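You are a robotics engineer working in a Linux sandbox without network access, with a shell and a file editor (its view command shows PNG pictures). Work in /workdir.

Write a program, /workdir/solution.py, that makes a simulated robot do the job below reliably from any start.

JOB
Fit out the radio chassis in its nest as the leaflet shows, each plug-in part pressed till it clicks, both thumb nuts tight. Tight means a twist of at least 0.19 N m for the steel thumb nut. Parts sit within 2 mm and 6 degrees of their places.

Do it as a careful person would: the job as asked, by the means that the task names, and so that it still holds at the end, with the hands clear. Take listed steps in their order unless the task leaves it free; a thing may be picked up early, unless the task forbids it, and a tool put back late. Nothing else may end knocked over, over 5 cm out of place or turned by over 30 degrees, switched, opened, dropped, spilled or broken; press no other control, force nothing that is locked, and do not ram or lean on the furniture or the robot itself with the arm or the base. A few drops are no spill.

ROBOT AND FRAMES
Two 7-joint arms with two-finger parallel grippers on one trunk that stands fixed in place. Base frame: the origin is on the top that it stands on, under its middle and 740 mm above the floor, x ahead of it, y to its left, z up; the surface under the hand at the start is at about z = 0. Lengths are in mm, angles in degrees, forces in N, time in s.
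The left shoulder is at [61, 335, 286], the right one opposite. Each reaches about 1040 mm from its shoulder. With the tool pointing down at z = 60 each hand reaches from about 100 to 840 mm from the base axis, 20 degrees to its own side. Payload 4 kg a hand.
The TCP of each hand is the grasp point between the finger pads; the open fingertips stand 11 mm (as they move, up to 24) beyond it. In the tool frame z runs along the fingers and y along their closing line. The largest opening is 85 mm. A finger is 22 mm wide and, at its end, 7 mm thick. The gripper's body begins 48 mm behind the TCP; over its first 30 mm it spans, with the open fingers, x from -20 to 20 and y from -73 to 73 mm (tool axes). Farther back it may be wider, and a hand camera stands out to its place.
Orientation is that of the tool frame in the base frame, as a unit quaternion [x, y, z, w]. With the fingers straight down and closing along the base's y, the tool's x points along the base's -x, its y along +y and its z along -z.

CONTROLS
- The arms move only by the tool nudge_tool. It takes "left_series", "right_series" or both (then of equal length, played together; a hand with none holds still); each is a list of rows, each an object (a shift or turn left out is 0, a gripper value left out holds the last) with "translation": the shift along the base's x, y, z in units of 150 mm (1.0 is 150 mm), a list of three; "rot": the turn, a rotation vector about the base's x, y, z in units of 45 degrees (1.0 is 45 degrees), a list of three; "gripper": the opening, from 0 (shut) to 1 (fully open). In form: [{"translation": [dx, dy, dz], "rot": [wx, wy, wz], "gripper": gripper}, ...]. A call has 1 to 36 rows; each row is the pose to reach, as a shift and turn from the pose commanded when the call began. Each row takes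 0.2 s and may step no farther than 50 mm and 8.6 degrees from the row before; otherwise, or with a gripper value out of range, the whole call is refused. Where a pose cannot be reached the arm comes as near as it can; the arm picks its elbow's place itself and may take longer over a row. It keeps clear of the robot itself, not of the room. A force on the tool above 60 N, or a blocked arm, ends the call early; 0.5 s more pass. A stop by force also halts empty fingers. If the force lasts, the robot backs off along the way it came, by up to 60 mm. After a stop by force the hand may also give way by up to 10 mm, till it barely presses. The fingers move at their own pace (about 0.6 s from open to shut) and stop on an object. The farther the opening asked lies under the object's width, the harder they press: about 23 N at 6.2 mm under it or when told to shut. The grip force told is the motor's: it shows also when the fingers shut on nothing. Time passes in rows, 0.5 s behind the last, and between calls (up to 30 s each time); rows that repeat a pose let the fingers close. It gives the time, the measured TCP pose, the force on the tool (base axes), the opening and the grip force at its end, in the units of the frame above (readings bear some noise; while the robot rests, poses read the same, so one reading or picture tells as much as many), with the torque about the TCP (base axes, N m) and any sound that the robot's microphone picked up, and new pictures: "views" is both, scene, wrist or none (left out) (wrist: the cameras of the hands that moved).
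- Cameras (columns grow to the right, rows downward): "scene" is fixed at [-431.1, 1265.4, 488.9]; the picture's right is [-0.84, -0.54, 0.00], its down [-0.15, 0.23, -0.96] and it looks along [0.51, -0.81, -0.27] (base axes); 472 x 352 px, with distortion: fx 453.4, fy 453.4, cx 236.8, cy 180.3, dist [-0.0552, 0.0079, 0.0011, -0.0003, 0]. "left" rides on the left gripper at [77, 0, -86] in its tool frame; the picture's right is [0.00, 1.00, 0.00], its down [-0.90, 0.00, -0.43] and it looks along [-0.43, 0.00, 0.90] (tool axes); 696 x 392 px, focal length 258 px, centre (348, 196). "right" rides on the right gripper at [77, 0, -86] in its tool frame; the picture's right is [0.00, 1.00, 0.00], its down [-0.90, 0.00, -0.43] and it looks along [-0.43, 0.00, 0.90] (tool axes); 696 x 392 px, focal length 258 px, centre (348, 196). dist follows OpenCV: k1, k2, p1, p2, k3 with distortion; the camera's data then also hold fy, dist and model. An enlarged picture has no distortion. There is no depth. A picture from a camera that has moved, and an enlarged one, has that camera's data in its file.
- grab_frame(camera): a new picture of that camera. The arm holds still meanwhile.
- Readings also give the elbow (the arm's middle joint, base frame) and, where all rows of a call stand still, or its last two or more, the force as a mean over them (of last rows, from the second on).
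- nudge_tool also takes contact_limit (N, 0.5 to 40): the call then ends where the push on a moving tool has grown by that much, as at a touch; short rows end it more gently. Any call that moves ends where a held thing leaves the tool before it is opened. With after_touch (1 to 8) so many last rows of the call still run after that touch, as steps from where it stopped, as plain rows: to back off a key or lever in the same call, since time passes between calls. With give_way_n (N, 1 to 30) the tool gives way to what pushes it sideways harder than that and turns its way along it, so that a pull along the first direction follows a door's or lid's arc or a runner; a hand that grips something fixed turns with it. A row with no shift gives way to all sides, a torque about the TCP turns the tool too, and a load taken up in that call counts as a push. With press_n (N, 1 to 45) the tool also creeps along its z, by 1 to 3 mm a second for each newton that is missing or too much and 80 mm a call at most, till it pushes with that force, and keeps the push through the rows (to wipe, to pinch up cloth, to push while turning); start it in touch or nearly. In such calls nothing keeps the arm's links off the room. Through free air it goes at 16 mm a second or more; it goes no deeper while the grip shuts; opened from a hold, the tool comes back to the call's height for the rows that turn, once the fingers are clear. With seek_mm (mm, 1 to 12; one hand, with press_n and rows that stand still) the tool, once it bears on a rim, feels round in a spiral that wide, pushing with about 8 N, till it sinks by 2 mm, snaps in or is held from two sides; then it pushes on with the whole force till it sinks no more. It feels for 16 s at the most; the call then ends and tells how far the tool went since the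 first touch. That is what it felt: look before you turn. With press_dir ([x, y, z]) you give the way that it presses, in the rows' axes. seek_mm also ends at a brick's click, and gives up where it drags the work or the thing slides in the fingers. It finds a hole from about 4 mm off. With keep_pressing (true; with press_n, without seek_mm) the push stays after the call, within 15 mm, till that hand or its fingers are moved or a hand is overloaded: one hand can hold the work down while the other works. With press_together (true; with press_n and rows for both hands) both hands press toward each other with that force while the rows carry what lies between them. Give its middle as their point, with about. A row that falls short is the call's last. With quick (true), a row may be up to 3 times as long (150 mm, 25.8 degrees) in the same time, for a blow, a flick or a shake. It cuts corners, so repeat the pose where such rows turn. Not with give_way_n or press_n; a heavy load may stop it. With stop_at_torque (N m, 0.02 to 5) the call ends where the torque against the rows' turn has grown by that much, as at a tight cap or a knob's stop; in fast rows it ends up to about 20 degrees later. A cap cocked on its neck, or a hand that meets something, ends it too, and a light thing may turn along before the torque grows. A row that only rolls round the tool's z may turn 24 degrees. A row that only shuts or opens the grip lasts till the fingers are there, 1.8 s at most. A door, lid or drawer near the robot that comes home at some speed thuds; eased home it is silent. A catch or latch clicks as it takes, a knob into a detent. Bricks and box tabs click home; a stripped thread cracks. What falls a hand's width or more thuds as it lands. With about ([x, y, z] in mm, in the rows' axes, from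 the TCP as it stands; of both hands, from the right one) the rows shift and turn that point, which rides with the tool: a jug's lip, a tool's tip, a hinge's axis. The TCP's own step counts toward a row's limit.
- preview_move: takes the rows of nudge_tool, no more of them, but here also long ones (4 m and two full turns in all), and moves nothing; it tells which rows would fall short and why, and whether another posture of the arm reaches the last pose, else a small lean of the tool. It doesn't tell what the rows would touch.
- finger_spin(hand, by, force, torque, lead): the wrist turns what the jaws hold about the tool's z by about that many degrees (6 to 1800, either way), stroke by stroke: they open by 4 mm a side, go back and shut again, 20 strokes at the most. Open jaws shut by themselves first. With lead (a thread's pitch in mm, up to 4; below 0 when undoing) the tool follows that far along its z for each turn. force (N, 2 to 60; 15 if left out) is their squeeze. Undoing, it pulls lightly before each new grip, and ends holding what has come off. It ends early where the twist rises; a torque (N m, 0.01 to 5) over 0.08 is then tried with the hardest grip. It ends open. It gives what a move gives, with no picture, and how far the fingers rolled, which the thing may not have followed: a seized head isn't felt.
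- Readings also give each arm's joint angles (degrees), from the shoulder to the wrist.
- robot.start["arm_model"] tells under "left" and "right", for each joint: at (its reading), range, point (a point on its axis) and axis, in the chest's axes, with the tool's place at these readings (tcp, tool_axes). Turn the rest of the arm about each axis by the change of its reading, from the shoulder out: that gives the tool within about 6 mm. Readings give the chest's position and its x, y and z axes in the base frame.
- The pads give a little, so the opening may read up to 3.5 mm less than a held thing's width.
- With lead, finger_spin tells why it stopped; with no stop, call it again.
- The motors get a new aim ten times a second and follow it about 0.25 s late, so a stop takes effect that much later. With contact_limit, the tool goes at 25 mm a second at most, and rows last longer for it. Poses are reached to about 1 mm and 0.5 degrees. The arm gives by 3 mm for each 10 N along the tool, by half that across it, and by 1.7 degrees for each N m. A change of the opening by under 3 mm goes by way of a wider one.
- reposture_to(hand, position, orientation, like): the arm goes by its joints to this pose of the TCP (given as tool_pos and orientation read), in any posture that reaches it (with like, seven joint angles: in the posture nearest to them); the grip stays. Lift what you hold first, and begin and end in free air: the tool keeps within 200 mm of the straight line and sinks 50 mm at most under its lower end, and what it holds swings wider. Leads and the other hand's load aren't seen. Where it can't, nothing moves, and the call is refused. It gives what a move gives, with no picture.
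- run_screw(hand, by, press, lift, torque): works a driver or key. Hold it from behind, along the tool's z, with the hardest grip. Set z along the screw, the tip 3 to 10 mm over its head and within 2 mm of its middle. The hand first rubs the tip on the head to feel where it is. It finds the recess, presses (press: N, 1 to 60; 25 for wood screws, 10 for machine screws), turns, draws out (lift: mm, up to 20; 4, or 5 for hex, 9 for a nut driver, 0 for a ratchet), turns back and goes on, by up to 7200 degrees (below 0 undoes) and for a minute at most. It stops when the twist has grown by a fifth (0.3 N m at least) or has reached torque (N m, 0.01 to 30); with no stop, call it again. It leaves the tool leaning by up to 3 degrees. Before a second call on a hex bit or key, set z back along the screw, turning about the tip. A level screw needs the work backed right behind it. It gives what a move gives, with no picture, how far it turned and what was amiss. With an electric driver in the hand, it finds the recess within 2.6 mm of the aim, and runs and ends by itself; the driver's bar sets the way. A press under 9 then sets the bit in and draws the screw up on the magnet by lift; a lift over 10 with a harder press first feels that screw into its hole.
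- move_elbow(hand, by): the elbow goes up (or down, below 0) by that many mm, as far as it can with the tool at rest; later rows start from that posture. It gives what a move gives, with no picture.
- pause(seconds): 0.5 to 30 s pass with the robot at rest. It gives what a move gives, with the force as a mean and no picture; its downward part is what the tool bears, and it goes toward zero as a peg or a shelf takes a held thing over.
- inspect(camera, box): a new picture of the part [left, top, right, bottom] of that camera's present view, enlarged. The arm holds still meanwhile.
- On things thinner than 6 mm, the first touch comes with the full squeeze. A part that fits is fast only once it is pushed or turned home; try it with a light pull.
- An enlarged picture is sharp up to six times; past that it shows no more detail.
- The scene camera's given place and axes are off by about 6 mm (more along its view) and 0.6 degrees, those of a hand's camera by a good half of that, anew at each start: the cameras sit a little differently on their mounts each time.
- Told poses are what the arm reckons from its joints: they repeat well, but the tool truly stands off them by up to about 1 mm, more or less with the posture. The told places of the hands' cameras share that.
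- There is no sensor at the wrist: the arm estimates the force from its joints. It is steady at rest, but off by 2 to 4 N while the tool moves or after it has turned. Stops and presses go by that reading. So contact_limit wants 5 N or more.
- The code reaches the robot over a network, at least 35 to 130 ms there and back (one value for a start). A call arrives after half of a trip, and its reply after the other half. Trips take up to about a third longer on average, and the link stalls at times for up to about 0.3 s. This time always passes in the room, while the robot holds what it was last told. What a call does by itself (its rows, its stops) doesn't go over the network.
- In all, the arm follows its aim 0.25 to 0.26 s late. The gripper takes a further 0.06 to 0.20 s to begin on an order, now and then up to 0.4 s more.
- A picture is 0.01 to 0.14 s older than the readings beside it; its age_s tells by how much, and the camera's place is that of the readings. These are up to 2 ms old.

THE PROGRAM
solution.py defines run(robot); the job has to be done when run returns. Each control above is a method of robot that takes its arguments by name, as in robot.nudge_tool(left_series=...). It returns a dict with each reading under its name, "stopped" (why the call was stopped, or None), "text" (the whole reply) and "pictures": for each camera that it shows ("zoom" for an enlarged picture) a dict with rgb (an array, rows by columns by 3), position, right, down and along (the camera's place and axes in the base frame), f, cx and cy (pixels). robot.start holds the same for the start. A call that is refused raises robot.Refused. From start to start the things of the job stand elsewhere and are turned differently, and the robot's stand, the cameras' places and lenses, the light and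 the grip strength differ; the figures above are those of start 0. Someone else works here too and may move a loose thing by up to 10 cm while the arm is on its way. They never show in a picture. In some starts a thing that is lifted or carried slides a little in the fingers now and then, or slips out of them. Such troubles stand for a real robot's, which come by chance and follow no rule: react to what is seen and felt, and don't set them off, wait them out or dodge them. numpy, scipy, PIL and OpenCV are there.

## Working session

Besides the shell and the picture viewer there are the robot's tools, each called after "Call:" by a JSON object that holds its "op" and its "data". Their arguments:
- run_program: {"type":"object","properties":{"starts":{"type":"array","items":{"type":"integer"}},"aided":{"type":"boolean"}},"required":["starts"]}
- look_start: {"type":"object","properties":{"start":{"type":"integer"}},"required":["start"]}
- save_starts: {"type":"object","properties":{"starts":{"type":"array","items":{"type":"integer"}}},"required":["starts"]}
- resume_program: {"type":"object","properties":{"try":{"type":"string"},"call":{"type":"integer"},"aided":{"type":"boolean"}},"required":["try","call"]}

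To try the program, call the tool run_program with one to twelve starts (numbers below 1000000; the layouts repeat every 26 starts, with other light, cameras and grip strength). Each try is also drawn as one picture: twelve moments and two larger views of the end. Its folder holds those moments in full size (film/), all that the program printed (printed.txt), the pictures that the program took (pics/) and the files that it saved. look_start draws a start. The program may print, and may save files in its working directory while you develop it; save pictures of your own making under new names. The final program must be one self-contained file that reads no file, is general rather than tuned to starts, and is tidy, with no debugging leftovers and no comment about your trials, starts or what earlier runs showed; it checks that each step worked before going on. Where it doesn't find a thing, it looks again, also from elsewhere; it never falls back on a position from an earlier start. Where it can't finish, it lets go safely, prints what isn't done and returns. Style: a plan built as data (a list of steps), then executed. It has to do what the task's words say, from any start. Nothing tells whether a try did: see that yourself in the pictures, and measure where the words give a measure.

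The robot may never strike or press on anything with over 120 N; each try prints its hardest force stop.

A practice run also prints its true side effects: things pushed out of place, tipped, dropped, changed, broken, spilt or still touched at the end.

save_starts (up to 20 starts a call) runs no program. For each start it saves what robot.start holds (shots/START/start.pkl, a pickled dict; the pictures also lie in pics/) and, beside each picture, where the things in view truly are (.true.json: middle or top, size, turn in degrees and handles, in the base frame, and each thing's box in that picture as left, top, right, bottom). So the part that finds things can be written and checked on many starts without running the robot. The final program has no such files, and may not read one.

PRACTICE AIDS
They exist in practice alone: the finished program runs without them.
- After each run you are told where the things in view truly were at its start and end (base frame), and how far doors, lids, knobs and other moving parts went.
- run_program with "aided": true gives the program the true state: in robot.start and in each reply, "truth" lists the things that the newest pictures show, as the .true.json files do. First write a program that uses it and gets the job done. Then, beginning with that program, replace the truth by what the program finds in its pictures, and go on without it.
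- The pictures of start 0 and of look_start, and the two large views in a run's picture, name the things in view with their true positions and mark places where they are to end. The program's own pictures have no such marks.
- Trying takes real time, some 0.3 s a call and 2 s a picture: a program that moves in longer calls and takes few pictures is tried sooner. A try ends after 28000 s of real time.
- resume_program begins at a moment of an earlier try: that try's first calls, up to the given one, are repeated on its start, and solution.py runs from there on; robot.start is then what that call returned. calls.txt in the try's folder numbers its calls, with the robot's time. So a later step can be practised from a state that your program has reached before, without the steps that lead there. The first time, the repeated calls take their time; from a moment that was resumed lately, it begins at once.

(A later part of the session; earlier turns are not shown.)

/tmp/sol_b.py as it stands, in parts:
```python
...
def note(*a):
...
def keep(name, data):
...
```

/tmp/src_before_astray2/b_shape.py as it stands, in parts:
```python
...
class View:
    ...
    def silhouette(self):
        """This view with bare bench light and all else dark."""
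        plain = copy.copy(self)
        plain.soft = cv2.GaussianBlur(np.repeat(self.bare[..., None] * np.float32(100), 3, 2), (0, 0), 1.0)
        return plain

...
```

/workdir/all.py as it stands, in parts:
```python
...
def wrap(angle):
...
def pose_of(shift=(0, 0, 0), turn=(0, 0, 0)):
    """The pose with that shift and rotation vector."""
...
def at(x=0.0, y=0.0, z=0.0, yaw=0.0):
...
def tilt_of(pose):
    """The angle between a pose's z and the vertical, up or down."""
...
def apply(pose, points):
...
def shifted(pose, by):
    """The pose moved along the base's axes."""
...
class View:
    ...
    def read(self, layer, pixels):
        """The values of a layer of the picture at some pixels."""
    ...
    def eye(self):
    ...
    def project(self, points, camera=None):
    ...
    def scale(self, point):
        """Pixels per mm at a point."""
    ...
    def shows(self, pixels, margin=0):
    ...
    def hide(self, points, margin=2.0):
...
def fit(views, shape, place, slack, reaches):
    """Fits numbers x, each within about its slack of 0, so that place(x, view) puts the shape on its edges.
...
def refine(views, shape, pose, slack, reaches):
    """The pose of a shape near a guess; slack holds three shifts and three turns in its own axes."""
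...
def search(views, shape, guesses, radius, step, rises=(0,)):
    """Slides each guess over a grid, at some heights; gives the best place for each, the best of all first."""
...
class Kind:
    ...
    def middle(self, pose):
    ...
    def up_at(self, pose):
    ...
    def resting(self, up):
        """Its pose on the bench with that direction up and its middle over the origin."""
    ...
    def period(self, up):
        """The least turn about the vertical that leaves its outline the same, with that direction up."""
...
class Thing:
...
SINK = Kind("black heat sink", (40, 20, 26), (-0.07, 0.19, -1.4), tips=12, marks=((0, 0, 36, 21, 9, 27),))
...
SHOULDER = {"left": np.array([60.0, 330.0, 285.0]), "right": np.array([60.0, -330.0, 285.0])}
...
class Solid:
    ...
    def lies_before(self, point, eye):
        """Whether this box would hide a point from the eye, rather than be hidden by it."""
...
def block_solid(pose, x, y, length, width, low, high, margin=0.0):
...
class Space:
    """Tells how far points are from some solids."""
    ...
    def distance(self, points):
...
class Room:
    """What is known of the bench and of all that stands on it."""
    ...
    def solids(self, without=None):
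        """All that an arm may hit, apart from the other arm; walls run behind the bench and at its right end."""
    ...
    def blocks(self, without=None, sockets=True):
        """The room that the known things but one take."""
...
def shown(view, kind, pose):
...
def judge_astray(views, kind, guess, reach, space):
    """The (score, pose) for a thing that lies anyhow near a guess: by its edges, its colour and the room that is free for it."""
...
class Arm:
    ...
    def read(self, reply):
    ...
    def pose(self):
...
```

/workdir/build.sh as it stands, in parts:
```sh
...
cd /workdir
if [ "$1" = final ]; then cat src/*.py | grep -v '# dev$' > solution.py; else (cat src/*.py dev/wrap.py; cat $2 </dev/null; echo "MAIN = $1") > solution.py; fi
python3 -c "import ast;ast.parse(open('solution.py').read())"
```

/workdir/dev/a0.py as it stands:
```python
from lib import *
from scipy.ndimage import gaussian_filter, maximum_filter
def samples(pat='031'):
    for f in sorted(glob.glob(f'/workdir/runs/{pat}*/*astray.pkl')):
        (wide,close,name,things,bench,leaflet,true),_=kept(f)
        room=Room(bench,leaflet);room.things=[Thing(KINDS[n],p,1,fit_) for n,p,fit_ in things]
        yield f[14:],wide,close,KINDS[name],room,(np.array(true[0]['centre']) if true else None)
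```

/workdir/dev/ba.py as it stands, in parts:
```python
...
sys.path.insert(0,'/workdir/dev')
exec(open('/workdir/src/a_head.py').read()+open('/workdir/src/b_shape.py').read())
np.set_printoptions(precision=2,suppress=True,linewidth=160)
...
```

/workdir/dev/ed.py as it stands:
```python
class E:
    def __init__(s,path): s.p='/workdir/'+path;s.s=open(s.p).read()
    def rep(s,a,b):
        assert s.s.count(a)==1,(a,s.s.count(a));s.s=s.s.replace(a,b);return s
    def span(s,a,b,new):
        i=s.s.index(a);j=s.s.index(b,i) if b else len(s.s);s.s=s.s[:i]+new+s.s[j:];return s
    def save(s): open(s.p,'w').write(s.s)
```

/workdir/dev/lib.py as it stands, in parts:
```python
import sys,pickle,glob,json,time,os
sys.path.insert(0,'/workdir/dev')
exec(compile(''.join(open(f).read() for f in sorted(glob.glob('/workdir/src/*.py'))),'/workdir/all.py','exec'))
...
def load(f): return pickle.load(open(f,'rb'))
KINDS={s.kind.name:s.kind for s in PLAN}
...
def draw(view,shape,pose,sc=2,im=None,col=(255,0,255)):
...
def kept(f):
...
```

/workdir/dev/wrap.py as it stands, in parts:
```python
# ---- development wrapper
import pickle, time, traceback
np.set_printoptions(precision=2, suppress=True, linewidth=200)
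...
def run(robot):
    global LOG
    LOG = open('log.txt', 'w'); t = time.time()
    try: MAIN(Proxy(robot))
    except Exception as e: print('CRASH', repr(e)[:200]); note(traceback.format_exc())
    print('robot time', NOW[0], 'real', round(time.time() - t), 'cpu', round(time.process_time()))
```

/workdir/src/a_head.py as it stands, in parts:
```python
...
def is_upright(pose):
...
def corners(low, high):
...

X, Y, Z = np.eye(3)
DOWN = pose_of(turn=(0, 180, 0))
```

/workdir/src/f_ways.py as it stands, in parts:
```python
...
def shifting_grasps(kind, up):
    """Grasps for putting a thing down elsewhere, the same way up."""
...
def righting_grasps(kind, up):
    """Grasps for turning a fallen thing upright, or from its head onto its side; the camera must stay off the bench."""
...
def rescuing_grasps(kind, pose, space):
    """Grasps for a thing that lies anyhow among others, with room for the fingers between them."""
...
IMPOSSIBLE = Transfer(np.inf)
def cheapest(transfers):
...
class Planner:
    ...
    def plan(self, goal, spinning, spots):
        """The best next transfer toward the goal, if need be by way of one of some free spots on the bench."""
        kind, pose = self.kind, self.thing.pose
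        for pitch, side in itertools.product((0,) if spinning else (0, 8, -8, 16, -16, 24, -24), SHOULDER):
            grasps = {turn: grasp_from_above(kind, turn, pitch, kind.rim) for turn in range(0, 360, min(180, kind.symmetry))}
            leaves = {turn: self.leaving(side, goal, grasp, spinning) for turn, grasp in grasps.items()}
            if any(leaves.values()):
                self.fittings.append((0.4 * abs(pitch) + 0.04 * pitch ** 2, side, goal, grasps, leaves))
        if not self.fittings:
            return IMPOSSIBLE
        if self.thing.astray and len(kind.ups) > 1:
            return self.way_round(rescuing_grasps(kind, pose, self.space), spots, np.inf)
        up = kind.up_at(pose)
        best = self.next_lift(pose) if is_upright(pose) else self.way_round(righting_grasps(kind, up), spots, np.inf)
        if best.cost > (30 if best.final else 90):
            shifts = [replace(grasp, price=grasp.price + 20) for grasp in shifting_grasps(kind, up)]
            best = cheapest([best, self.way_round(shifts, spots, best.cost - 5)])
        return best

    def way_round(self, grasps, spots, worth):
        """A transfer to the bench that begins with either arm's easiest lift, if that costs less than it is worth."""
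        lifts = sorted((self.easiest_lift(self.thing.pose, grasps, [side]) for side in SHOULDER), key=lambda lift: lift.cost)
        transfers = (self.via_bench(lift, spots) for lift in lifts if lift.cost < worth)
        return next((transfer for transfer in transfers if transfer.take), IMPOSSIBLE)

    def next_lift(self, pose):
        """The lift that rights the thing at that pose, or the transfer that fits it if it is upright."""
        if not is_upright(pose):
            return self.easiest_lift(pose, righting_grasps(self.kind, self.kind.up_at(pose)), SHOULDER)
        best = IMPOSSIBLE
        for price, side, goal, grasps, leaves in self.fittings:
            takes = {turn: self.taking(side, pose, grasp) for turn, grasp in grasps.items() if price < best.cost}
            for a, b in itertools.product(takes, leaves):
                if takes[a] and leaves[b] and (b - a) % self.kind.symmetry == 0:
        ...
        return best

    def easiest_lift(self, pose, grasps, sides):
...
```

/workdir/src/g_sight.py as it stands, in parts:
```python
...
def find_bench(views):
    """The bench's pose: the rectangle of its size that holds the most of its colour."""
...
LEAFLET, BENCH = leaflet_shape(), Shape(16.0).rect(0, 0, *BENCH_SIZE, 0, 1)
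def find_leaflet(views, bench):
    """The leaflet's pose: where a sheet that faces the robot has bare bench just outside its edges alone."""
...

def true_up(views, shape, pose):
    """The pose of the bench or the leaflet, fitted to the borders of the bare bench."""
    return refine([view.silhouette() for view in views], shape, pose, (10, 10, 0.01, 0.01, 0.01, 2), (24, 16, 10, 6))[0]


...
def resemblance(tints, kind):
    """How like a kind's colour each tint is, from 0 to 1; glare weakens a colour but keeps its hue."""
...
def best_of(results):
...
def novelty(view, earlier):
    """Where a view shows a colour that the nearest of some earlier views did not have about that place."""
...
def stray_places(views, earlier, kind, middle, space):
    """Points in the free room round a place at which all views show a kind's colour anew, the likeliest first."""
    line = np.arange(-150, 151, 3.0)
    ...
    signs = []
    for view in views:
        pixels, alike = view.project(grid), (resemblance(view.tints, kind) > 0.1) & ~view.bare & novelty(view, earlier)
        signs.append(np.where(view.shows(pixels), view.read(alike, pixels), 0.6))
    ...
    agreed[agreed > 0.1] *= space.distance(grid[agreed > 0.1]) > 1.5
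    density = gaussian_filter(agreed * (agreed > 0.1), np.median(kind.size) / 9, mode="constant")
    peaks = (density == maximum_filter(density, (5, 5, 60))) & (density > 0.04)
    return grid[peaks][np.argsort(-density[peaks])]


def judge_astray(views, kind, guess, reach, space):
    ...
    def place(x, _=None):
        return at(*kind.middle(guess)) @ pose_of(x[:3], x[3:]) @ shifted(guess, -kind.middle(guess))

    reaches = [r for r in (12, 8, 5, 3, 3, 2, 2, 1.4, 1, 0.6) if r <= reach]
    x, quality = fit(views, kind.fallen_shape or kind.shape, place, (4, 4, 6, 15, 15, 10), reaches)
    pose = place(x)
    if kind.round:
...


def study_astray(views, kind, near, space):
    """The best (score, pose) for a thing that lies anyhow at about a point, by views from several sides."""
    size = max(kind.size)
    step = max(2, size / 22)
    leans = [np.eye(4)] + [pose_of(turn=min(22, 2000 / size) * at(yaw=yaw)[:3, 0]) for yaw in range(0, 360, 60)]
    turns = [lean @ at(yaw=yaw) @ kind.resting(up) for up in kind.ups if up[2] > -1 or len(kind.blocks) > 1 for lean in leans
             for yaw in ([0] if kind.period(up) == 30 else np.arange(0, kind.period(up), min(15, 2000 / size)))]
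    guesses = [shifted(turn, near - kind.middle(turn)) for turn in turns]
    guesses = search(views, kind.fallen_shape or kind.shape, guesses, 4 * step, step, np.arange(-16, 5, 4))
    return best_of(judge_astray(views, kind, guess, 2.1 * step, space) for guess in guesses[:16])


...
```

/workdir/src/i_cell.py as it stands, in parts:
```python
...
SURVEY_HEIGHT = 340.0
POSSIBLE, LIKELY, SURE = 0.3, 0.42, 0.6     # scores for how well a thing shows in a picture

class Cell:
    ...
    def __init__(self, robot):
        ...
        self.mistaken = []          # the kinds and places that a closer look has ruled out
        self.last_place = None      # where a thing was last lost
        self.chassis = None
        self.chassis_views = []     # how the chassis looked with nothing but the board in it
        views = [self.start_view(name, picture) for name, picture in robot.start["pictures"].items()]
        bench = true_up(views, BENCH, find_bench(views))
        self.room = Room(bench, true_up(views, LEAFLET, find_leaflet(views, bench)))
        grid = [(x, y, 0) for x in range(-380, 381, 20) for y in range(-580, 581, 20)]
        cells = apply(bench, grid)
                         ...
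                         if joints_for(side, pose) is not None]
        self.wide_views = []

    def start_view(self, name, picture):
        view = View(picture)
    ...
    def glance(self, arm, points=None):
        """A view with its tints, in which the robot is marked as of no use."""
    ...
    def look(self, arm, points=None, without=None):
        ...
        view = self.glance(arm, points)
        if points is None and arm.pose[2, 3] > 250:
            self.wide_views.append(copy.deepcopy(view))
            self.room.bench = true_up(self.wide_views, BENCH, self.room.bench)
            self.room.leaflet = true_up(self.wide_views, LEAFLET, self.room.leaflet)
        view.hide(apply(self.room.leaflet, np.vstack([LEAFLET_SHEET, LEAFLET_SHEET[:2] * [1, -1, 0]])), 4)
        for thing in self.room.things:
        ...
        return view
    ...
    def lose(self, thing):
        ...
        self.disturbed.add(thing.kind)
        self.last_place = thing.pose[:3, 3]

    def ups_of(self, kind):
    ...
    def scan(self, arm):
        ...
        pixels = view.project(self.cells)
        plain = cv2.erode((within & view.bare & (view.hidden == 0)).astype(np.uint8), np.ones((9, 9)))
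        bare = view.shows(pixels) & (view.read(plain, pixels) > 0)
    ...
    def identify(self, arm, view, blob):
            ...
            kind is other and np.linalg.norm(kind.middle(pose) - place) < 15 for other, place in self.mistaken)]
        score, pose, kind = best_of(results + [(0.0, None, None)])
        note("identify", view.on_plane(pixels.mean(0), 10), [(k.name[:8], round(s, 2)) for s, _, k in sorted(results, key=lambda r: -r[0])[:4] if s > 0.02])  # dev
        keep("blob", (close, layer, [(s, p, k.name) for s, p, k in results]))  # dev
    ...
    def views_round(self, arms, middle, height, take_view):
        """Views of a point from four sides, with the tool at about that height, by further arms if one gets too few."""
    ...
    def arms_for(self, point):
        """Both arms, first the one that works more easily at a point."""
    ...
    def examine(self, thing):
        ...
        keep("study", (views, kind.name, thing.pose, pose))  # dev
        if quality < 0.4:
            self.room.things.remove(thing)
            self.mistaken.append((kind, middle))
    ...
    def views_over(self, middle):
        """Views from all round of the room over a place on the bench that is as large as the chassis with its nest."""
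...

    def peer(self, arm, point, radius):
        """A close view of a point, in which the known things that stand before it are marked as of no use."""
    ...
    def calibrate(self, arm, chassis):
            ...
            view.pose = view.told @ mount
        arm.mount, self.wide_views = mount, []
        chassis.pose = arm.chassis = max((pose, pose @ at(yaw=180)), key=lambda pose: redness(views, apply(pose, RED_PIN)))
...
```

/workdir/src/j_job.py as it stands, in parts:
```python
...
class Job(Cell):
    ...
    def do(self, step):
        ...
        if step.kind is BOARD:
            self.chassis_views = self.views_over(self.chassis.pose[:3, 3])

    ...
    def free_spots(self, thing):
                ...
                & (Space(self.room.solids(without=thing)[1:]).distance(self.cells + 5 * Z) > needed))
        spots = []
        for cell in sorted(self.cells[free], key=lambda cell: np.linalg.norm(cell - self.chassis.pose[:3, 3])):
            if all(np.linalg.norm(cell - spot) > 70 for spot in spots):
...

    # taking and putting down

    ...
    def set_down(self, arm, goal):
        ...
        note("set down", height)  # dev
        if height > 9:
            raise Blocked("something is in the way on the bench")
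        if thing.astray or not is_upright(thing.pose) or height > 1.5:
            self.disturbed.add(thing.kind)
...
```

```bash
cd /workdir; cat > /tmp/e2.py <<'EOF'
import sys; sys.path.insert(0,'/workdir/dev')
from ed import E
E('src/b_shape.py').rep('''        """This view with bare bench light and all else dark."""
        plain = copy.copy(self)
''','''        """This view with nothing but bare bench light and all else dark."""
        plain = copy.copy(self)
        plain.rgb, plain.tints, plain.hidden = None, None, self.hidden.copy()
''').save()
E('src/g_sight.py').rep('''def true_up(views, shape, pose):''','''def true_up(silhouettes, shape, pose):''').rep('refine([view.silhouette() for view in views], shape','refine(silhouettes, shape').save()
c=E('src/i_cell.py')
c.rep('''        bench = true_up(views, BENCH, find_bench(views))
        self.room = Room(bench, true_up(views, LEAFLET, find_leaflet(views, bench)))
''','''        silhouettes = [view.silhouette() for view in views]
        bench = true_up(silhouettes, BENCH, find_bench(views))
        self.room = Room(bench, true_up(silhouettes, LEAFLET, find_leaflet(views, bench)))
''').rep('''        self.wide_views = []

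''','''        self.silhouettes = []       # the wide views by which the bench and the leaflet are placed

''').rep('''        if points is None and arm.pose[2, 3] > 250:
            self.wide_views.append(copy.deepcopy(view))
            self.room.bench = true_up(self.wide_views, BENCH, self.room.bench)
            self.room.leaflet = true_up(self.wide_views, LEAFLET, self.room.leaflet)
''','''        if points is None and arm.pose[2, 3] > 250 and len(self.silhouettes) < 14:
            self.silhouettes.append(view.silhouette())
            self.room.bench = true_up(self.silhouettes, BENCH, self.room.bench)
            self.room.leaflet = true_up(self.silhouettes, LEAFLET, self.room.leaflet)
''').rep('arm.mount, self.wide_views = mount, []','arm.mount, self.silhouettes = mount, []').rep('astype(np.uint8), np.ones((9, 9)))','astype(np.uint8), np.ones((15, 15)))').save()
E('src/j_job.py').rep('''        if height > 9:
''','''        if height > 9:
            self.seen_bare &= np.linalg.norm(self.cells - goal[:3, 3], axis=1) > 30
''').save()
E('dev/wrap.py').rep("'cpu', round(time.process_time()))","'cpu', round(time.process_time()), 'MB', resource.getrusage(resource.RUSAGE_SELF).ru_maxrss // 1024)").rep('import pickle, time,','import resource, pickle, time,').save()
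EOF
python3 /tmp/e2.py; grep -n "wide_views\|true_up" dev/*.py | cut -c1-140; cd dev; cat > a10.py <<'EOF'
from lib import *
import re as _re
def wides():
    for f in sorted(glob.glob('/workdir/runs/03[2-9]*/*wide.pkl')):
        n=int(os.path.basename(f)[:3])
        if '032_start198' in f and n>200: continue
        (views,ref,name,mid,things,bench,leaflet),truth=kept(f);kind=KINDS[name]
        room=Room(bench,leaflet);room.things=[Thing(KINDS[n],p,1,fit_) for n,p,fit_ in things]
        known=[t.kind.middle(t.pose) for t in room.things if t.kind is kind]
        true=[np.array(t['centre']) for t in truth if t['name']==name and all(np.linalg.norm(t['centre']-k)>6 for k in known)]
        yield f[14:],views,ref,kind,mid,room,true
if __name__=='__main__':
  for f,views,ref,kind,mid,room,true in wides():
    t=time.time()
    P=stray_places(views,ref,kind,mid,Space(room.solids()[:1]+room.blocks(sockets=False)))
    s=''
    for c in true:
        d=np.linalg.norm((P-c)[:,:2],axis=1) if len(P) else np.array([999])
        k=np.argmax(d<max(12,kind.size[0]/2.5)) if d.min()<max(12,kind.size[0]/2.5) else -1
        s+=f' rank {k} off {(P[k]-c).round(0) if k>=0 else (c-mid).round(0)}'
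    print(f[4:16],kind.name[:14].ljust(14),len(views),len(ref),'n',len(P),s,round(time.time()-t,1))
EOF
python3 a10.py
```

```text
dev/l1.py:22:    B=true_up(vs,BENCH,find_bench(vs));L=true_up(vs,LEAFLET,find_leaflet(vs,B));out[s]=B,L
start194/083 grey speaker c 4 4 n 1  rank 0 off [-2.  0.  8.] 0.4
start194/152 green blade fu 4 4 n 6  rank 3 off [4. 1. 8.] 0.3
start195/084 brown power co 4 4 n 1  rank -1 off [-67. 172.  14.] 0.3
start195/086 brown power co 4 4 n 3  rank 0 off [ 0. -2.  6.] 0.3
start195/136 orange relay   4 4 n 3  rank 0 off [ 2. -1.  6.] 0.4
start195/163 white spacer   4 4 n 4  rank 0 off [ 1. -1. -8.] 0.4
start196/075 green main boa 4 0 n 1  rank 0 off [-14.  29. -22.] 0.4
start197/070 yellow phone c 4 4 n 1  rank 0 off [-0. -1. -4.] 0.4
start197/126 gold shield ca 4 4 n 2  rank -1 off [  17. -184.   11.] 0.3
start198/082 grey speaker c 4 4 n 1  rank 0 off [ 4. -2. -6.] 0.3
start198/134 gold shield ca 4 4 n 2  rank 0 off [-0. -6.  6.] 0.4
start198/163 green blade fu 4 4 n 5  rank 4 off [-2.  2. 10.] 0.4
start199/084 white spacer   4 4 n 5  rank 0 off [-1. -2. -4.] 0.4
start200/085 green main boa 4 0 n 1  rank 0 off [-23.   0.  10.] 0.3
start200/160 brown power co 4 4 n 0  rank -1 off [205.  67.  12.] 0.4
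start200/161 brown power co 4 4 n 9  rank 0 off [3. 2. 4.] 0.4
start200/221 orange relay   4 4 n 4  rank 0 off [-2. 10.  0.] 0.4
start200/258 white spacer   4 4 n 2  rank 0 off [-2.  2. -6.] 0.4
start200/300 white spacer   4 4 n 5  rank 0 off [-2.  2. -6.] 0.4
```

```bash
cd /workdir; cat > /tmp/e3.py <<'EOF'
import sys; sys.path.insert(0,'/workdir/dev')
from ed import E
E('src/g_sight.py').span('''        pixels, alike = view.project(grid), (resemblance''','''    density = gaussian''','''        pixels, alike = view.project(grid), np.minimum(1, 3 * resemblance(view.tints, kind)) * (~view.bare & novelty(view, earlier))
        signs.append(np.where(view.shows(pixels), view.read(alike, pixels), 0.5))
    agreed = np.mean(signs, 0) ** 3 * (np.max(signs, 0) > 0.5)
    for layer, points in zip(agreed, grid):
        layer[layer > 0.05] *= space.distance(points[layer > 0.05]) > 1.5
''').rep('gaussian_filter(agreed * (agreed > 0.1),','gaussian_filter(agreed * (agreed > 0.05),').rep('(density > 0.04)','(density > 0.02)').rep('step, np.arange(-16, 5, 4))','step, np.arange(-4, 3.1) * 2 * step)').save()
EOF
python3 /tmp/e3.py; cd dev; python3 a10.py; cat > a11.py <<'EOF'
from lib import *
def closes(pat):
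    for f in sorted(glob.glob(f'/workdir/runs/{pat}*/*close.pkl')):
        n=int(os.path.basename(f)[:3])
        if '032_start198' in f and n>190: continue
        yield f
def job(f):
    n=int(os.path.basename(f)[:3])
    w=[g for g in sorted(glob.glob(os.path.dirname(f)+'/*wide.pkl')) if int(os.path.basename(g)[:3])<n][-1]
    (_,_,_,_,things,bench,leaflet),_=load(w)
    room=Room(bench,leaflet);room.things=[Thing(KINDS[n],p,1,fit_) for n,p,fit_ in things]
    (views,name,place,pose),truth=kept(f);kind=KINDS[name]
    known=[t.kind.middle(t.pose) for t in room.things if t.kind is kind]
    true=[t for t in truth if t['name']==name and all(np.linalg.norm(t['centre']-k)>6 for k in known)]
    t=time.time()
    s,p=study_astray(views,kind,place,Space(room.solids()[:1]+room.blocks(sockets=False)))
    tr=min(true,key=lambda t:np.linalg.norm(t['centre']-place)) if true else None
    print(f[18:30],name[:14].ljust(14),'s %.2f'%s,tr and ('cand',(place-tr['centre']).round(),'off',(kind.middle(p)-tr['centre']).round(1),'tilt',round(tilt_of(p)),tr.get('tilt')),round(time.time()-t),flush=True)
    if tr and np.linalg.norm((place-tr['centre'])[:2])<max(15,kind.size[0]/2):
        ims=[]
        for v in views[:2]:
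            c=np.array(tr['centre']);im=draw(v,kind.fallen_shape or kind.shape,p,1);im[v.hidden>0]//=2;px=v.project(c).astype(int);r=int(min(250,(30 if kind.size[0]<60 else 120)*v.scale(c)))
            ims.append(cv2.resize(cv2.getRectSubPix(im,(2*r,2*r),tuple(map(float,px))),(200,200)))
        return np.hstack(ims)
if __name__=='__main__':
    from multiprocessing import Pool
    with Pool(2) as P: ims=[o for o in P.map(job,list(closes(sys.argv[1])),1) if o is not None]
    ims+=[ims[0]*0]*(-len(ims)%4)
    cv2.imwrite('../pics/m.png',np.vstack([np.hstack(ims[i:i+4]) for i in range(0,len(ims),4)]))
EOF
OMP_NUM_THREADS=1 OPENBLAS_NUM_THREADS=1 timeout 560 python3 a11.py 032 | sed 's/array//g;s/[()]//g'
```

```text
start194/083 grey speaker c 4 4 n 1  rank 0 off [-2.  0.  8.] 0.5
start194/152 green blade fu 4 4 n 7  rank 3 off [ 1. -2. 10.] 0.4
start195/084 brown power co 4 4 n 1  rank -1 off [-67. 172.  14.] 0.3
start195/086 brown power co 4 4 n 4  rank 0 off [ 0. -2.  2.] 0.3
start195/136 orange relay   4 4 n 3  rank 0 off [ 2. -1.  6.] 0.3
start195/163 white spacer   4 4 n 4  rank 0 off [ 1. -1. -8.] 0.3
start196/075 green main boa 4 0 n 1  rank 0 off [ -8.  32. -22.] 0.2
start197/070 yellow phone c 4 4 n 1  rank 0 off [-0. -1. -0.] 0.3
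start197/126 gold shield ca 4 4 n 2  rank -1 off [  17. -184.   11.] 0.3
start198/082 grey speaker c 4 4 n 1  rank 0 off [ 4. -2. -6.] 0.3
start198/134 gold shield ca 4 4 n 2  rank 0 off [-0. -6.  6.] 0.3
start198/163 green blade fu 4 4 n 5  rank 4 off [-2. -1. 10.] 0.3
start199/084 white spacer   4 4 n 5  rank 0 off [-1. -2. -0.] 0.3
start200/085 green main boa 4 0 n 1  rank 0 off [-23.  -3.  10.] 0.2
start200/160 brown power co 4 4 n 0  rank -1 off [205.  67.  12.] 0.3
start200/161 brown power co 4 4 n 10  rank 0 off [3. 2. 4.] 0.3
start200/221 orange relay   4 4 n 2  rank 0 off [-2. -8.  4.] 0.3
start200/258 white spacer   4 4 n 3  rank 0 off [-2.  2. -6.] 0.3
start200/300 white spacer   4 4 n 6  rank 0 off [-2.  2. -6.] 0.3
start194/153 green blade fu s 0.21 'cand', [ 52., 100.,  -8.], 'off', [ 42.1, 101.1, -20.3], 'tilt', 83, 1 12
start194/084 grey speaker c s 0.66 'cand', [-2.,  0.,  8.], 'off', [ 0. , -0.5, -0.2], 'tilt', 75, 106 14
start194/154 green blade fu s 0.24 'cand', [52., 28., -8.], 'off', [ 43.1,  22.7, -16.1], 'tilt', 69, 1 10
start194/155 green blade fu s 0.27 'cand', [ 13., 100.,  -4.], 'off', [ 19.4, 104.2, -21.2], 'tilt', 77, 1 11
start194/156 green blade fu s 0.68 'cand', [4., 1., 8.], 'off', [-0.2, -0.7, -1.3], 'tilt', 90, 1 10
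start195/085 brown power co s 0.12 'cand', [ 10., -28.,  32.], 'off', [ 15.6, -21.7,  47.6], 'tilt', 69, 90 11
start195/137 orange relay   s 0.75 'cand', [ 2., -1.,  6.], 'off', [ 0.3, -0.2, -0.5], 'tilt', 20, 21 8
start195/087 brown power co s 0.66 'cand', [ 0., -2.,  6.], 'off', [ 0.1, -0.1, -0.2], 'tilt', 88, 90 14
start195/164 white spacer   s 0.95 'cand', [ 1., -1., -8.], 'off', [ 0.6, -0.8,  0.1], 'tilt', 0, 0 4
start196/076 green main boa s 0.18 'cand', [-14.,  29., -22.], 'off', [ 11.8,   4.3, -24.7], 'tilt', 9, 38 12
start197/071 yellow phone c s 0.83 'cand', [-0., -1., -4.], 'off', [ 0.7,  0.8, -0.4], 'tilt', 0, 180 10
start197/128 gold shield ca s 0.12 'cand', [ 31., 139.,  44.], 'off', [ 39.4, 141.7,  30.8], 'tilt', 18, 16 9
start197/127 gold shield ca s 0.19 'cand', [-2., 37., 42.], 'off', [ 5.2, 27.9, 33.7], 'tilt', 85, 16 10
start198/083 grey speaker c s 0.73 'cand', [ 4., -2., -6.], 'off', [-0.4, -0.7, -0.6], 'tilt', 0, 0 10
start198/135 gold shield ca s 0.63 'cand', [-0., -6.,  6.], 'off', [-0.8, -1.1,  0.2], 'tilt', 47, 45 10
start198/164 green blade fu s 0.29 'cand', [-62.,  77.,  -2.], 'off', [-53.8,  69.2,  -9.8], 'tilt', 71, 26 11
start198/165 green blade fu s 0.20 'cand', [-35., 107.,  -2.], 'off', [-44.4, 103.1,   9.6], 'tilt', 73, 26 12
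start198/166 green blade fu s 0.27 'cand', [10., 62., -2.], 'off', [ 0.7, 55.3,  8.2], 'tilt', 89, 26 12
start198/167 green blade fu s 0.24 'cand', [-14.,  20.,  -6.], 'off', [-8.7, 23.2, -5.5], 'tilt', 65, 26 11
start199/085 white spacer   s 0.93 'cand', [-1., -2., -4.], 'off', [-0.4,  0.2,  0.1], 'tilt', 0, 0 4
start200/086 green main boa s 0.77 'cand', [-23.,   0.,  10.], 'off', [-0.1,  1.9,  0.9], 'tilt', 12, 12 12
start200/162 brown power co s 0.71 'cand', [3., 2., 4.], 'off', [-0.3,  1.5, -0.6], 'tilt', 0, 0 9
start200/259 white spacer   s 0.31 'cand', [-2.,  2., -6.], 'off', [-2.4,  7.6,  2.3], 'tilt', 25, 0 4
start200/222 orange relay   s 0.53 'cand', [-2., 10.,  0.], 'off', [-0.2, -0.1, -0.2], 'tilt', 60, 55 7
start200/260 white spacer   s 0.07 'cand', [-50., -10.,   0.], 'off', [-49.9,  -3.8, -10.6], 'tilt', 82, 0 4
start200/301 white spacer   s 0.34 'cand', [-2.,  2., -6.], 'off', [ 0.9, -4.7,  2.7], 'tilt', 25, 0 5
start200/302 white spacer   s 0.07 'cand', [-50., -10.,   0.], 'off', [-49.9,  -3.7, -10.9], 'tilt', 81, 0 4
start200/304 white spacer   s 0.14 'cand', [-50.,  26.,  -2.], 'off', [-58.3,  35.2,  -5.6], 'tilt', 68, 0 4
start200/303 white spacer   s 0.14 'cand', [-53.,  41., -32.], 'off', [-54.2,  32.7, -27.2], 'tilt', 89, 0 5
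```

View /workdir/pics/m.png

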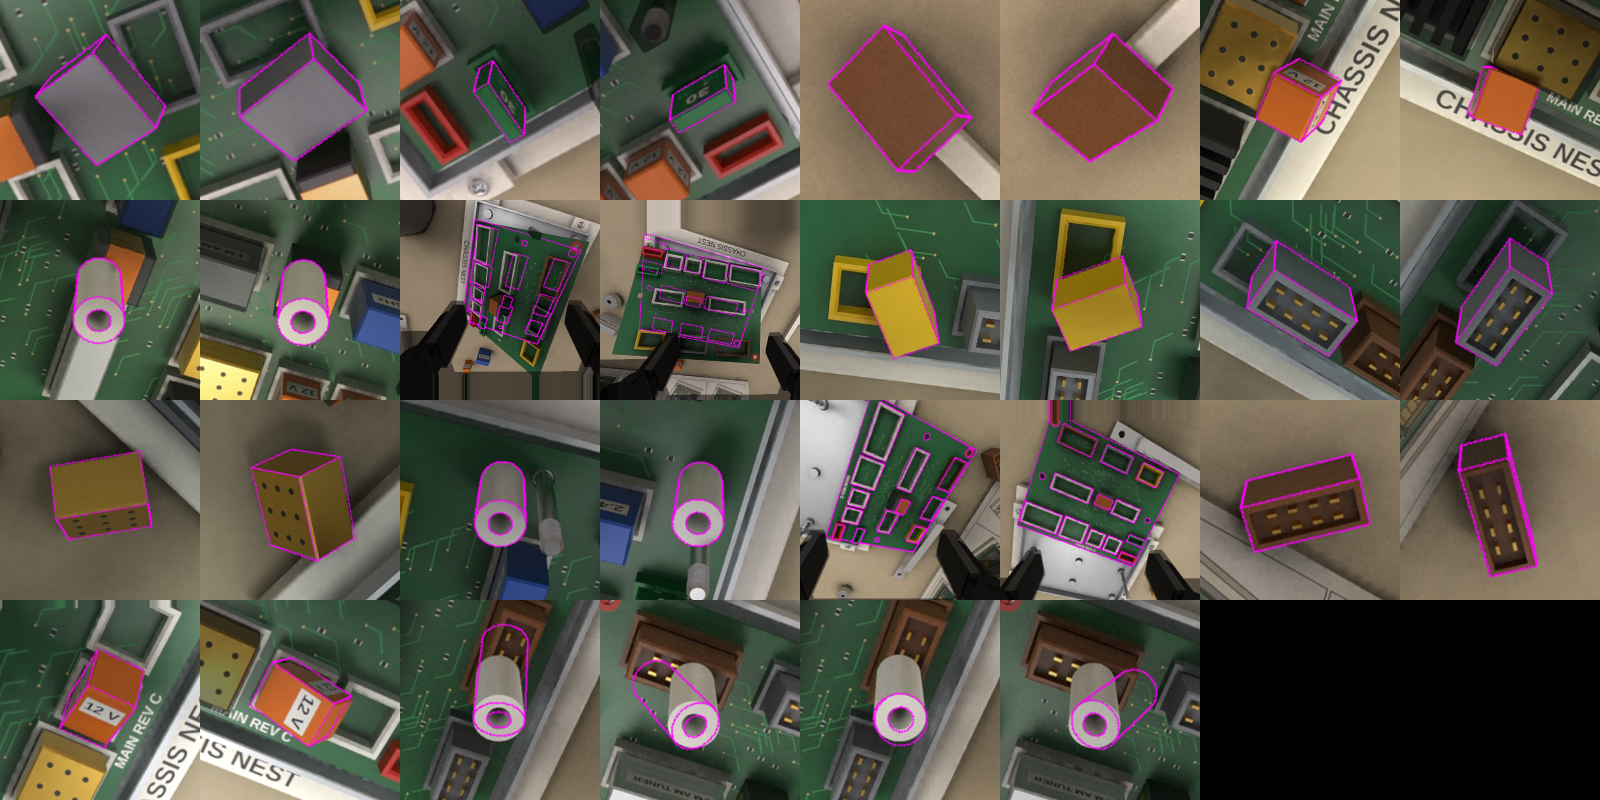

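```bash
cd /workdir/dev; cat > a12.py <<'EOF'
from lib import *
f=glob.glob('/workdir/runs/032_start200/259_close.pkl')[0]
(_,_,_,_,things,bench,leaflet),_=load(f.replace('259_close','258_wide'))
room=Room(bench,leaflet);room.things=[Thing(KINDS[n],p,1,fit_) for n,p,fit_ in things]
(views,name,place,pose),truth=kept(f);kind=KINDS[name]
sp=Space(room.solids()[:1]+room.blocks(sockets=False))
tr=[t for t in truth if t['name']==name and t['centre'][2]>50][0];print(tr,place)
g=at(*tr['centre'])@at(z=-15.5)
for r in (1,2,4.2):
    s,p=judge_astray(views,kind,g,r,sp);print(s,kind.middle(p),tilt_of(p))
g2=search(views,kind.shape,[at(*place)@at(z=-15.5)],8,2,np.arange(-4,3.1)*4)[0];print(kind.middle(g2))
s,p=judge_astray(views,kind,g2,4.2,sp);print(s,kind.middle(p),tilt_of(p))
print(refine(views,kind.shape,g,(1,1,1,1,1,1),(2,1.4,1,.6))[1],[shown(v,kind,g) for v in views])
for v in views:
    px=v.project(apply(g,[(0,0,z) for z in (5,10,15,20,25,30)]));print(v.read(v.tints,px).round(2).tolist(),resemblance(v.read(v.tints,px),kind))
EOF
python3 a12.py
```

```text
{'name': 'white spacer', 'centre': [341.0, 201.0, 61.0], 'size': [14.0, 14.0, 31.0], 'yaw': -58.0, 'tilt': 0, 'foot_top_z': [46.0, 77.0]} [339.33 203.22  55.5 ]
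0.1428090007560738 [340.66 201.45  60.61] 0.4527637895445371
0.00031725656663904376 [340.02 202.48  61.34] 0.21776071201264036
0.0002992234562108155 [340.02 202.48  61.34] 0.21299028347909055
[339.33 203.22  63.5 ]
0.012438574018282323 [339.98 202.55  61.36] 0.4021443990536738
0.5866964426335308 [np.float64(1.0), np.float64(1.0), np.float64(1.0), np.float64(1.0)]
[[-0.07999999821186066, 0.14000000059604645, 0.18000000715255737], [-0.07999999821186066, 0.11999999731779099, 0.1899999976158142], [-0.09000000357627869, 0.17000000178813934, 0.550000011920929], [-0.09000000357627869, 0.17000000178813934, 0.46000000834465027], [-0.10000000149011612, 0.11999999731779099, -0.8700000047683716], [-0.09000000357627869, 0.15000000596046448, -0.15000000596046448]] [0.96 0.93 0.75 0.84 0.02 0.56]
[[-0.05999999865889549, 0.10000000149011612, 0.10000000149011612], [-0.05999999865889549, 0.10000000149011612, 0.10000000149011612], [-0.05999999865889549, 0.10000000149011612, 0.10999999940395355], [-0.07999999821186066, 0.1599999964237213, 0.4000000059604645], [-0.07999999821186066, 0.1599999964237213, 0.41999998688697815], [-0.07000000029802322, 0.12999999523162842, -0.4399999976158142]] [0.82 0.81 0.81 0.94 0.93 0.22]
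[[-0.07000000029802322, 0.10999999940395355, 0.03999999910593033], [-0.07000000029802322, 0.10999999940395355, 0.07999999821186066], [-0.07000000029802322, 0.10999999940395355, 0.05000000074505806], [-0.07999999821186066, 0.1599999964237213, 0.15000000596046448], [-0.07999999821186066, 0.1599999964237213, 0.18000000715255737], [-0.05999999865889549, 0.12999999523162842, -1.0700000524520874]] [0.79 0.84 0.82 0.91 0.92 0.01]
[[-0.09000000357627869, 0.14000000059604645, 0.14000000059604645], [-0.10000000149011612, 0.14000000059604645, 0.1599999964237213], [-0.09000000357627869, 0.1599999964237213, 0.41999998688697815], [-0.09000000357627869, 0.17000000178813934, 0.4399999976158142], [-0.09000000357627869, 0.14000000059604645, -0.3799999952316284], [-0.07999999821186066, 0.17000000178813934, -0.14000000059604645]] [0.92 0.9  0.9  0.88 0.26 0.57]
```

```bash
cd /workdir/dev; cat >> a12.py <<'EOF'
print('---')
for t in room.things:
    for b in t.kind.blocks:
        d=Space([block_solid(t.pose,*b)]).distance(np.array([[340,202.5,z] for z in (51,58,64,71)]))
        if d.min()<6: print(t.kind.name,t.fitted,t.pose[:3,3],b,d)
EOF
python3 a12.py | sed -n '/---/,$p'; grep -E "STEP|identify.*white|seated white|thread on" ../runs/032_start200/log.txt | tail -12 | cut -c1-200
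```

```text
---
brown power connector True [342.31 205.76  21.85] (0, 0, 34, 14, 0, 24) [ 5.15 12.15 18.15 25.15]
[3784 #1560] identify [247.58 335.86  10.  ] [('white sp', (0.12)), ('white sp', (0.08)), ('steel th', (0.06))]
[3839 #1576] identify [288.05 385.93  10.  ] [('white sp', (0.16)), ('hold-dow', (0.1)), ('white sp', (0.04)), ('steel th', (0.02))]
[3846 #1581] identify [255.07 436.29  10.  ] [('white sp', (0.11)), ('steel th', (0.07))]
[3846 #1582] identify [248.13 335.84  10.  ] [('white sp', (0.11)), ('steel th', (0.06)), ('white sp', (0.06))]
[3855 #1586] identify [288.45 382.45  10.  ] [('white sp', (0.16)), ('hold-dow', (0.13)), ('white sp', (0.05)), ('steel th', (0.03))]
[3862 #1590] identify [286.85 377.05  10.  ] [('white sp', (0.13)), ('white sp', (0.06)), ('hold-dow', (0.03))]
[3881 #1598] identify [ 294.59 -258.82   10.  ] [('white sp', (0.05))]
[3892 #1602] identify [290.29 380.43  10.  ] [('white sp', (0.16)), ('white sp', (0.09)), ('hold-dow', (0.04))]
[3920 #1611] identify [246.39 335.93  10.  ] [('white sp', (0.27)), ('white sp', (0.07)), ('steel th', (0.02))]
[3928 #1615] identify [288.49 379.65  10.  ] [('white sp', (0.14)), ('white sp', (0.08)), ('hold-dow', (0.03))]
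[3938 #1619] identify [292.4  388.68  10.  ] [('hold-dow', (0.2)), ('white sp', (0.13)), ('white sp', (0.1)), ('steel th', (0.02))]
[3946 #1623] identify [ 295.55 -260.88   10.  ] [('white sp', (0.02))]
```

```bash
cd /workdir/dev; cat >> a12.py <<'EOF'
print('===')
s,p=judge_astray(views,kind,g,2,sp)
body=block_solid(p,*kind.blocks[0]);inner = apply(body.pose, np.array(list(itertools.product((-0.66, -0.22, 0.22, 0.66), repeat=3))) * body.half)
print(sp.distance(inner).round(0)[:8],refine(views,kind.shape,p,(1,1,1,1,1,1),(.6,))[1],p.round(2))
for k,sol in enumerate(room.solids()[:1]+room.blocks(sockets=False)):
    d=Space([sol]).distance(inner)
    if d.min()<1: print(k,sol.pose.round(2),sol.half,d.min())
for r in ([2,1.4,1,.6],[2,2,1.4,1,.6],[1,.6]): print(fit(views,kind.shape,lambda x,_:at(*kind.middle(g)) @ pose_of(x[:3], x[3:]) @ shifted(g, -kind.middle(g)),(4,4,6,15,15,10),r))
EOF
python3 a12.py | sed -n '/===/,$p'
```

```text
===
[ 5. 12. 19. 26.  5. 12. 19. 26.] 0.592015191613 [[  0.71  -0.7    0.   339.98]
 [  0.7    0.71  -0.   202.52]
 [  0.     0.     1.    45.84]
 [  0.     0.     0.     1.  ]]
(array([ -1.05,   1.47,   0.34,   0.15,   0.21, -33.23]), np.float64(0.006479888609726762))
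(array([-0.98,  1.48,  0.34,  0.14,  0.16, -8.06]), np.float64(0.00032040091073374345))
(array([-0.34,  0.45, -0.39, -0.02,  0.46, 21.93]), np.float64(0.14509408986233338))
```

```bash
cd /workdir; cat > /tmp/e4.py <<'EOF'
import sys; sys.path.insert(0,'/workdir/dev')
from ed import E
g=E('src/g_sight.py')
g.rep('''        return at(*kind.middle(guess)) @ pose_of(x[:3], x[3:]) @ shifted(guess, -kind.middle(guess))
''','''        return guess @ at(z=kind.size[2] / 2) @ pose_of(x[:3], x[3:]) @ at(z=-kind.size[2] / 2)
''').rep('place, (4, 4, 6, 15, 15, 10), reaches)','place, (5, 5, 5, 13, 13, 0.01 if kind.round else 13), reaches)')
g.span('''    step = max(2, size / 22)
''','''    guesses = [shifted(turn, near''','''    step, tick = max(2, size / 22), min(22, 2000 / size)
    leans = [pose_of(turn=k * tick * at(yaw=yaw)[:3, 0]) for k in range(int(40 / tick) + 1)
             for yaw in np.linspace(0, 360, max(1, 6 * k), endpoint=False)]
    turns = [lean @ at(yaw=yaw) @ kind.resting(up) for up in kind.ups if up[2] > -1 or len(kind.blocks) > 1 for lean in leans
             for yaw in ([0] if kind.period(up) == 30 else np.arange(0, kind.period(up), min(15, tick)))]
''').save()

c=E('src/i_cell.py')
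c.rep('''        self.last_place = None      # where a thing was last lost
''','''        self.last_place = None      # where a thing was last lost
        self.hints = []             # the scores, kinds and places of things that were seen too faintly since then
''').rep('''        self.last_place = thing.pose[:3, 3]
''','''        self.last_place, self.hints = thing.pose[:3, 3], []
''').rep('''        score, pose, kind = best_of(results + [(0.0, None, None)])
''','''        self.hints += [(score, kind, kind.middle(pose)) for score, pose, kind in results if score > 0.05]
        score, pose, kind = best_of(results + [(0.0, None, None)])
''')
c.span('''        if quality < 0.4:
            self.room''','''    def peer(''','''        if quality < 0.4 and kind in self.disturbed:
            quality, pose = study_astray(views, kind, middle + 4 * Z, self.taken_room(thing))
            thing.astray, quality = True, quality * (quality > ASTRAY)
            note("examine astray", quality, kind.middle(pose), tilt_of(pose))  # dev
        if quality < 0.4:
            self.room.things.remove(thing)
            self.mistaken.append((kind, middle))
            return False
        thing.pose, thing.certainty = pose, 1.0
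        return True

    def taken_room(self, without=None):
        """The space in which a fallen thing cannot lie."""
        return Space(self.room.solids()[:1] + self.room.blocks(without, sockets=False))

    def chassis_round(self):
        """Views of the chassis and its nest from all round."""
        frame = self.chassis.pose[:3, 3] + corners((-140, -140, 0), (140, 140, 65))
        return self.views_round(self.arms_for(frame.mean(0)), frame.mean(0), 170, lambda arm: self.glance(arm, frame))

    def seek_astray(self, kind):
        """Looks for a thing in the chassis, and where it was seen faintly on the bench; tells whether it is found."""
        views, space = self.chassis_round(), self.taken_room()
        places = list(stray_places(views, self.chassis_views, kind, self.chassis.pose[:3, 3], space)[:6]) if views else []
        keep("wide", (views, self.chassis_views, kind.name, self.chassis.pose[:3, 3], [(t.kind.name, t.pose, t.fitted) for t in self.room.things], self.room.bench, self.room.leaflet))  # dev
        hints = [place + 4 * Z for _, other, place in sorted(self.hints, key=lambda hint: -hint[0]) if other is kind]
        for place in places + spread_out(hints, 20)[:4]:
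            close = self.views_round(self.arms_for(place), place, place[2] + 75, lambda arm: self.peer(arm, place, max(kind.size) / 2 + 14))
            score, pose = study_astray(close, kind, place, space) if len(close) > 1 else (0.0, None)
            note("ASTRAY", kind.name, place, score, pose is not None and (kind.middle(pose), kind.up_at(pose), tilt_of(pose)))  # dev
            keep("close", (close, kind.name, place, pose))  # dev
            if score > ASTRAY:
                self.room.things.append(Thing(kind, pose, astray=True))
                return True
        return False

''').rep('POSSIBLE, LIKELY, SURE = 0.3, 0.42, 0.6     # scores for how well a thing shows in a picture','POSSIBLE, LIKELY, ASTRAY, SURE = 0.3, 0.42, 0.47, 0.6       # scores for how well a thing shows in a picture').save()
E('src/a_head.py').rep('''X, Y, Z = np.eye(3)''','''def spread_out(points, distance):
    """Those of some points that lie that far from all that are chosen before them."""
    chosen = []
    for point in points:
        if all(np.linalg.norm(point - other) > distance for other in chosen):
            chosen.append(point)
    return chosen


X, Y, Z = np.eye(3)''').save()
E('src/j_job.py').rep('self.views_over(self.chassis.pose[:3, 3])','self.chassis_round()').span('''        spots = []
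''','''    # taking and''','''        return spread_out(sorted(self.cells[free], key=lambda cell: np.linalg.norm(cell - self.chassis.pose[:3, 3])), 70)[:20]

''').save()
f=E('src/f_ways.py')
f.span('''        if self.thing.astray and len(kind.ups) > 1:''','''    def way_round''','''        up, best = kind.up_at(pose), IMPOSSIBLE
        if not self.thing.astray or len(kind.ups) == 1:
            best = self.next_lift(pose) if up[2] == 1 else self.way_round(righting_grasps(kind, up), spots, np.inf)
            if best.cost > (30 if best.final else 90):
                shifts = [replace(grasp, price=grasp.price + 20) for grasp in shifting_grasps(kind, up)]
                best = cheapest([best, self.way_round(shifts, spots, best.cost - 5)])
        if best is IMPOSSIBLE and len(kind.ups) > 1:
            best = self.way_round(rescuing_grasps(kind, pose, self.space), spots, np.inf)
        return best

''').rep('''        if not is_upright(pose):
            return self.easiest_lift(pose, righting_grasps(self.kind, self.kind.up_at(pose)), SHOULDER)
''','''        if (up := self.kind.up_at(pose))[2] < 1:
            return self.easiest_lift(pose, righting_grasps(self.kind, up), SHOULDER)
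''').save()
EOF
python3 /tmp/e4.py; cd dev; OMP_NUM_THREADS=1 OPENBLAS_NUM_THREADS=1 timeout 560 python3 a11.py 032 | sed 's/array//g;s/[()]//g' | awk '$0 ~ /s 0\.[3-9]/ || /boa/'; OMP_NUM_THREADS=1 OPENBLAS_NUM_THREADS=1 timeout 300 python3 a6.py | cut -c1-60
```

```text
start194/084 grey speaker c s 0.66 'cand', [-2.,  0.,  8.], 'off', [ 0. , -0.5, -0.2], 'tilt', 75, 106 13
start194/156 green blade fu s 0.68 'cand', [4., 1., 8.], 'off', [-0.2, -0.7, -1.3], 'tilt', 90, 1 11
start195/137 orange relay   s 0.75 'cand', [ 2., -1.,  6.], 'off', [ 0.3, -0.3, -0.5], 'tilt', 20, 21 8
start195/087 brown power co s 0.66 'cand', [ 0., -2.,  6.], 'off', [ 0.1, -0.1, -0.2], 'tilt', 88, 90 12
start195/164 white spacer   s 0.95 'cand', [ 1., -1., -8.], 'off', [ 0.6, -0.8,  0.1], 'tilt', 0, 0 4
start197/071 yellow phone c s 0.83 'cand', [-0., -1., -4.], 'off', [ 0.7,  0.8, -0.4], 'tilt', 0, 180 10
start198/083 grey speaker c s 0.73 'cand', [ 4., -2., -6.], 'off', [-0.4, -0.7, -0.6], 'tilt', 0, 0 9
start196/076 green main boa s 0.70 'cand', [-14.,  29., -22.], 'off', [0.4, 0.7, 0.5], 'tilt', 38, 38 42
start198/135 gold shield ca s 0.63 'cand', [-0., -6.,  6.], 'off', [-0.8, -1.1,  0.2], 'tilt', 47, 45 9
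start199/085 white spacer   s 0.92 'cand', [-1., -2., -4.], 'off', [-0.4,  0.2,  0.1], 'tilt', 0, 0 3
start200/162 brown power co s 0.71 'cand', [3., 2., 4.], 'off', [-0.3,  1.5, -0.6], 'tilt', 0, 0 8
start200/222 orange relay   s 0.53 'cand', [-2., 10.,  0.], 'off', [-0.2, -0.1, -0.2], 'tilt', 60, 55 7
start200/259 white spacer   s 0.58 'cand', [-2.,  2., -6.], 'off', [-1.1,  1.4,  0.3], 'tilt', 0, 0 3
start200/301 white spacer   s 0.68 'cand', [-2.,  2., -6.], 'off', [-1. ,  1.7,  0.4], 'tilt', 0, 0 4
start200/086 green main boa s 0.77 'cand', [-23.,   0.,  10.], 'off', [-0.1,  1.9,  0.9], 'tilt', 12, 12 44
start182/036 silver tuner   s 0.73 off [-0.5 -0.3 -0.6] up [
start182/034 yellow phone c s 0.82 off [-1.  -0.7 -0.2] up [
start183/033 silver tuner   s 0.71 off [ 0.   0.5 -0.2] up [
start182/039 blue wireless  s 0.83 off [-0.8 -0.4 -0.4] up [
start183/035 blue wireless  s 0.60 off [0.6 0.8 0.1] up [0. 
start184/042 gold shield ca s 0.66 off [-0.4  0.3  0.1] up [
start183/037 gold shield ca s 0.69 off [ 0.3  0.5 -0.2] up [
start184/045 black heat sin s 0.35 off [-2.5 -1.   3.4] up [
start185/044 orange relay   s 0.55 off [ 0.3 -1.2 -0.5] up [
start186/056 orange relay   s 0.77 off [ 0.3 -0.2 -0.4] up [
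start186/058 green blade fu s 0.57 off [ 0.5 -0.6 -0.9] up [
start187/061 green blade fu s 0.69 off [-1.4 -1.1 -1. ] up [
start187/063 red blade fuse s 0.61 off [ 0.7 -0.6 -0.4] up [
start187/065 white spacer   s 0.94 off [-0.8 -1.  -0.6] up [
start188/070 white spacer   s 0.88 off [-0.5  0.5  0.7] up [
start189/056 white spacer   s 0.85 off [-0.5  1.  -0.1] up [
start192/037 green main boa s 0.86 off [0.4 0.3 0.8] up [0. 
start188/072 white spacer   s 0.72 off [ 0.9 -0.3 -0.6] up [
start193/029 grey speaker c s 0.71 off [-0.2 -0.6 -0.6] up [
start193/027 brown power co s 0.76 off [ 0.6  0.2 -0.4] up [
start193/031 yellow phone c s 0.86 off [-0.3 -1.  -1.2] up [
```

```bash
cd /workdir/dev; cat > a13.py <<'EOF'
from a0 import *
for f,wide,close,kind,room,c in samples('031_start184'):
    if kind is not SINK: continue
    near=c+[2,-2,6]
    for v in close:
        for s in room.blocks():
            if s.lies_before(near,v.eye): v.hide(s.points(),0.5)
    s,p=study_astray(close,kind,near,Space(room.solids()[:1]+room.blocks(sockets=False)))
    print(s,kind.middle(p),c,load('/workdir/runs/'+f)[0][-1])
    ims=[]
    for v in close:
        im=draw(v,kind.shape,p,1);im[v.hidden>0]//=2;px=v.project(c).astype(int);r=int(35*v.scale(c))
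        ims.append(cv2.resize(cv2.getRectSubPix((255*(im/255.)**.6).astype(np.uint8),(2*r,2*r),tuple(map(float,px))),(350,350)))
    cv2.imwrite('../pics/m.png',np.hstack(ims))
EOF
python3 a13.py
```

```text
0.38539256756430373 [249.96 124.13  38.98] [252. 125.  42.] [{'name': 'black heat sink', 'centre': [252.0, 125.0, 42.0], 'size': [40.0, 20.0, 26.0], 'yaw': -90.0, 'tilt': 0, 'foot_top_z': [29.0, 55.0]}]
```

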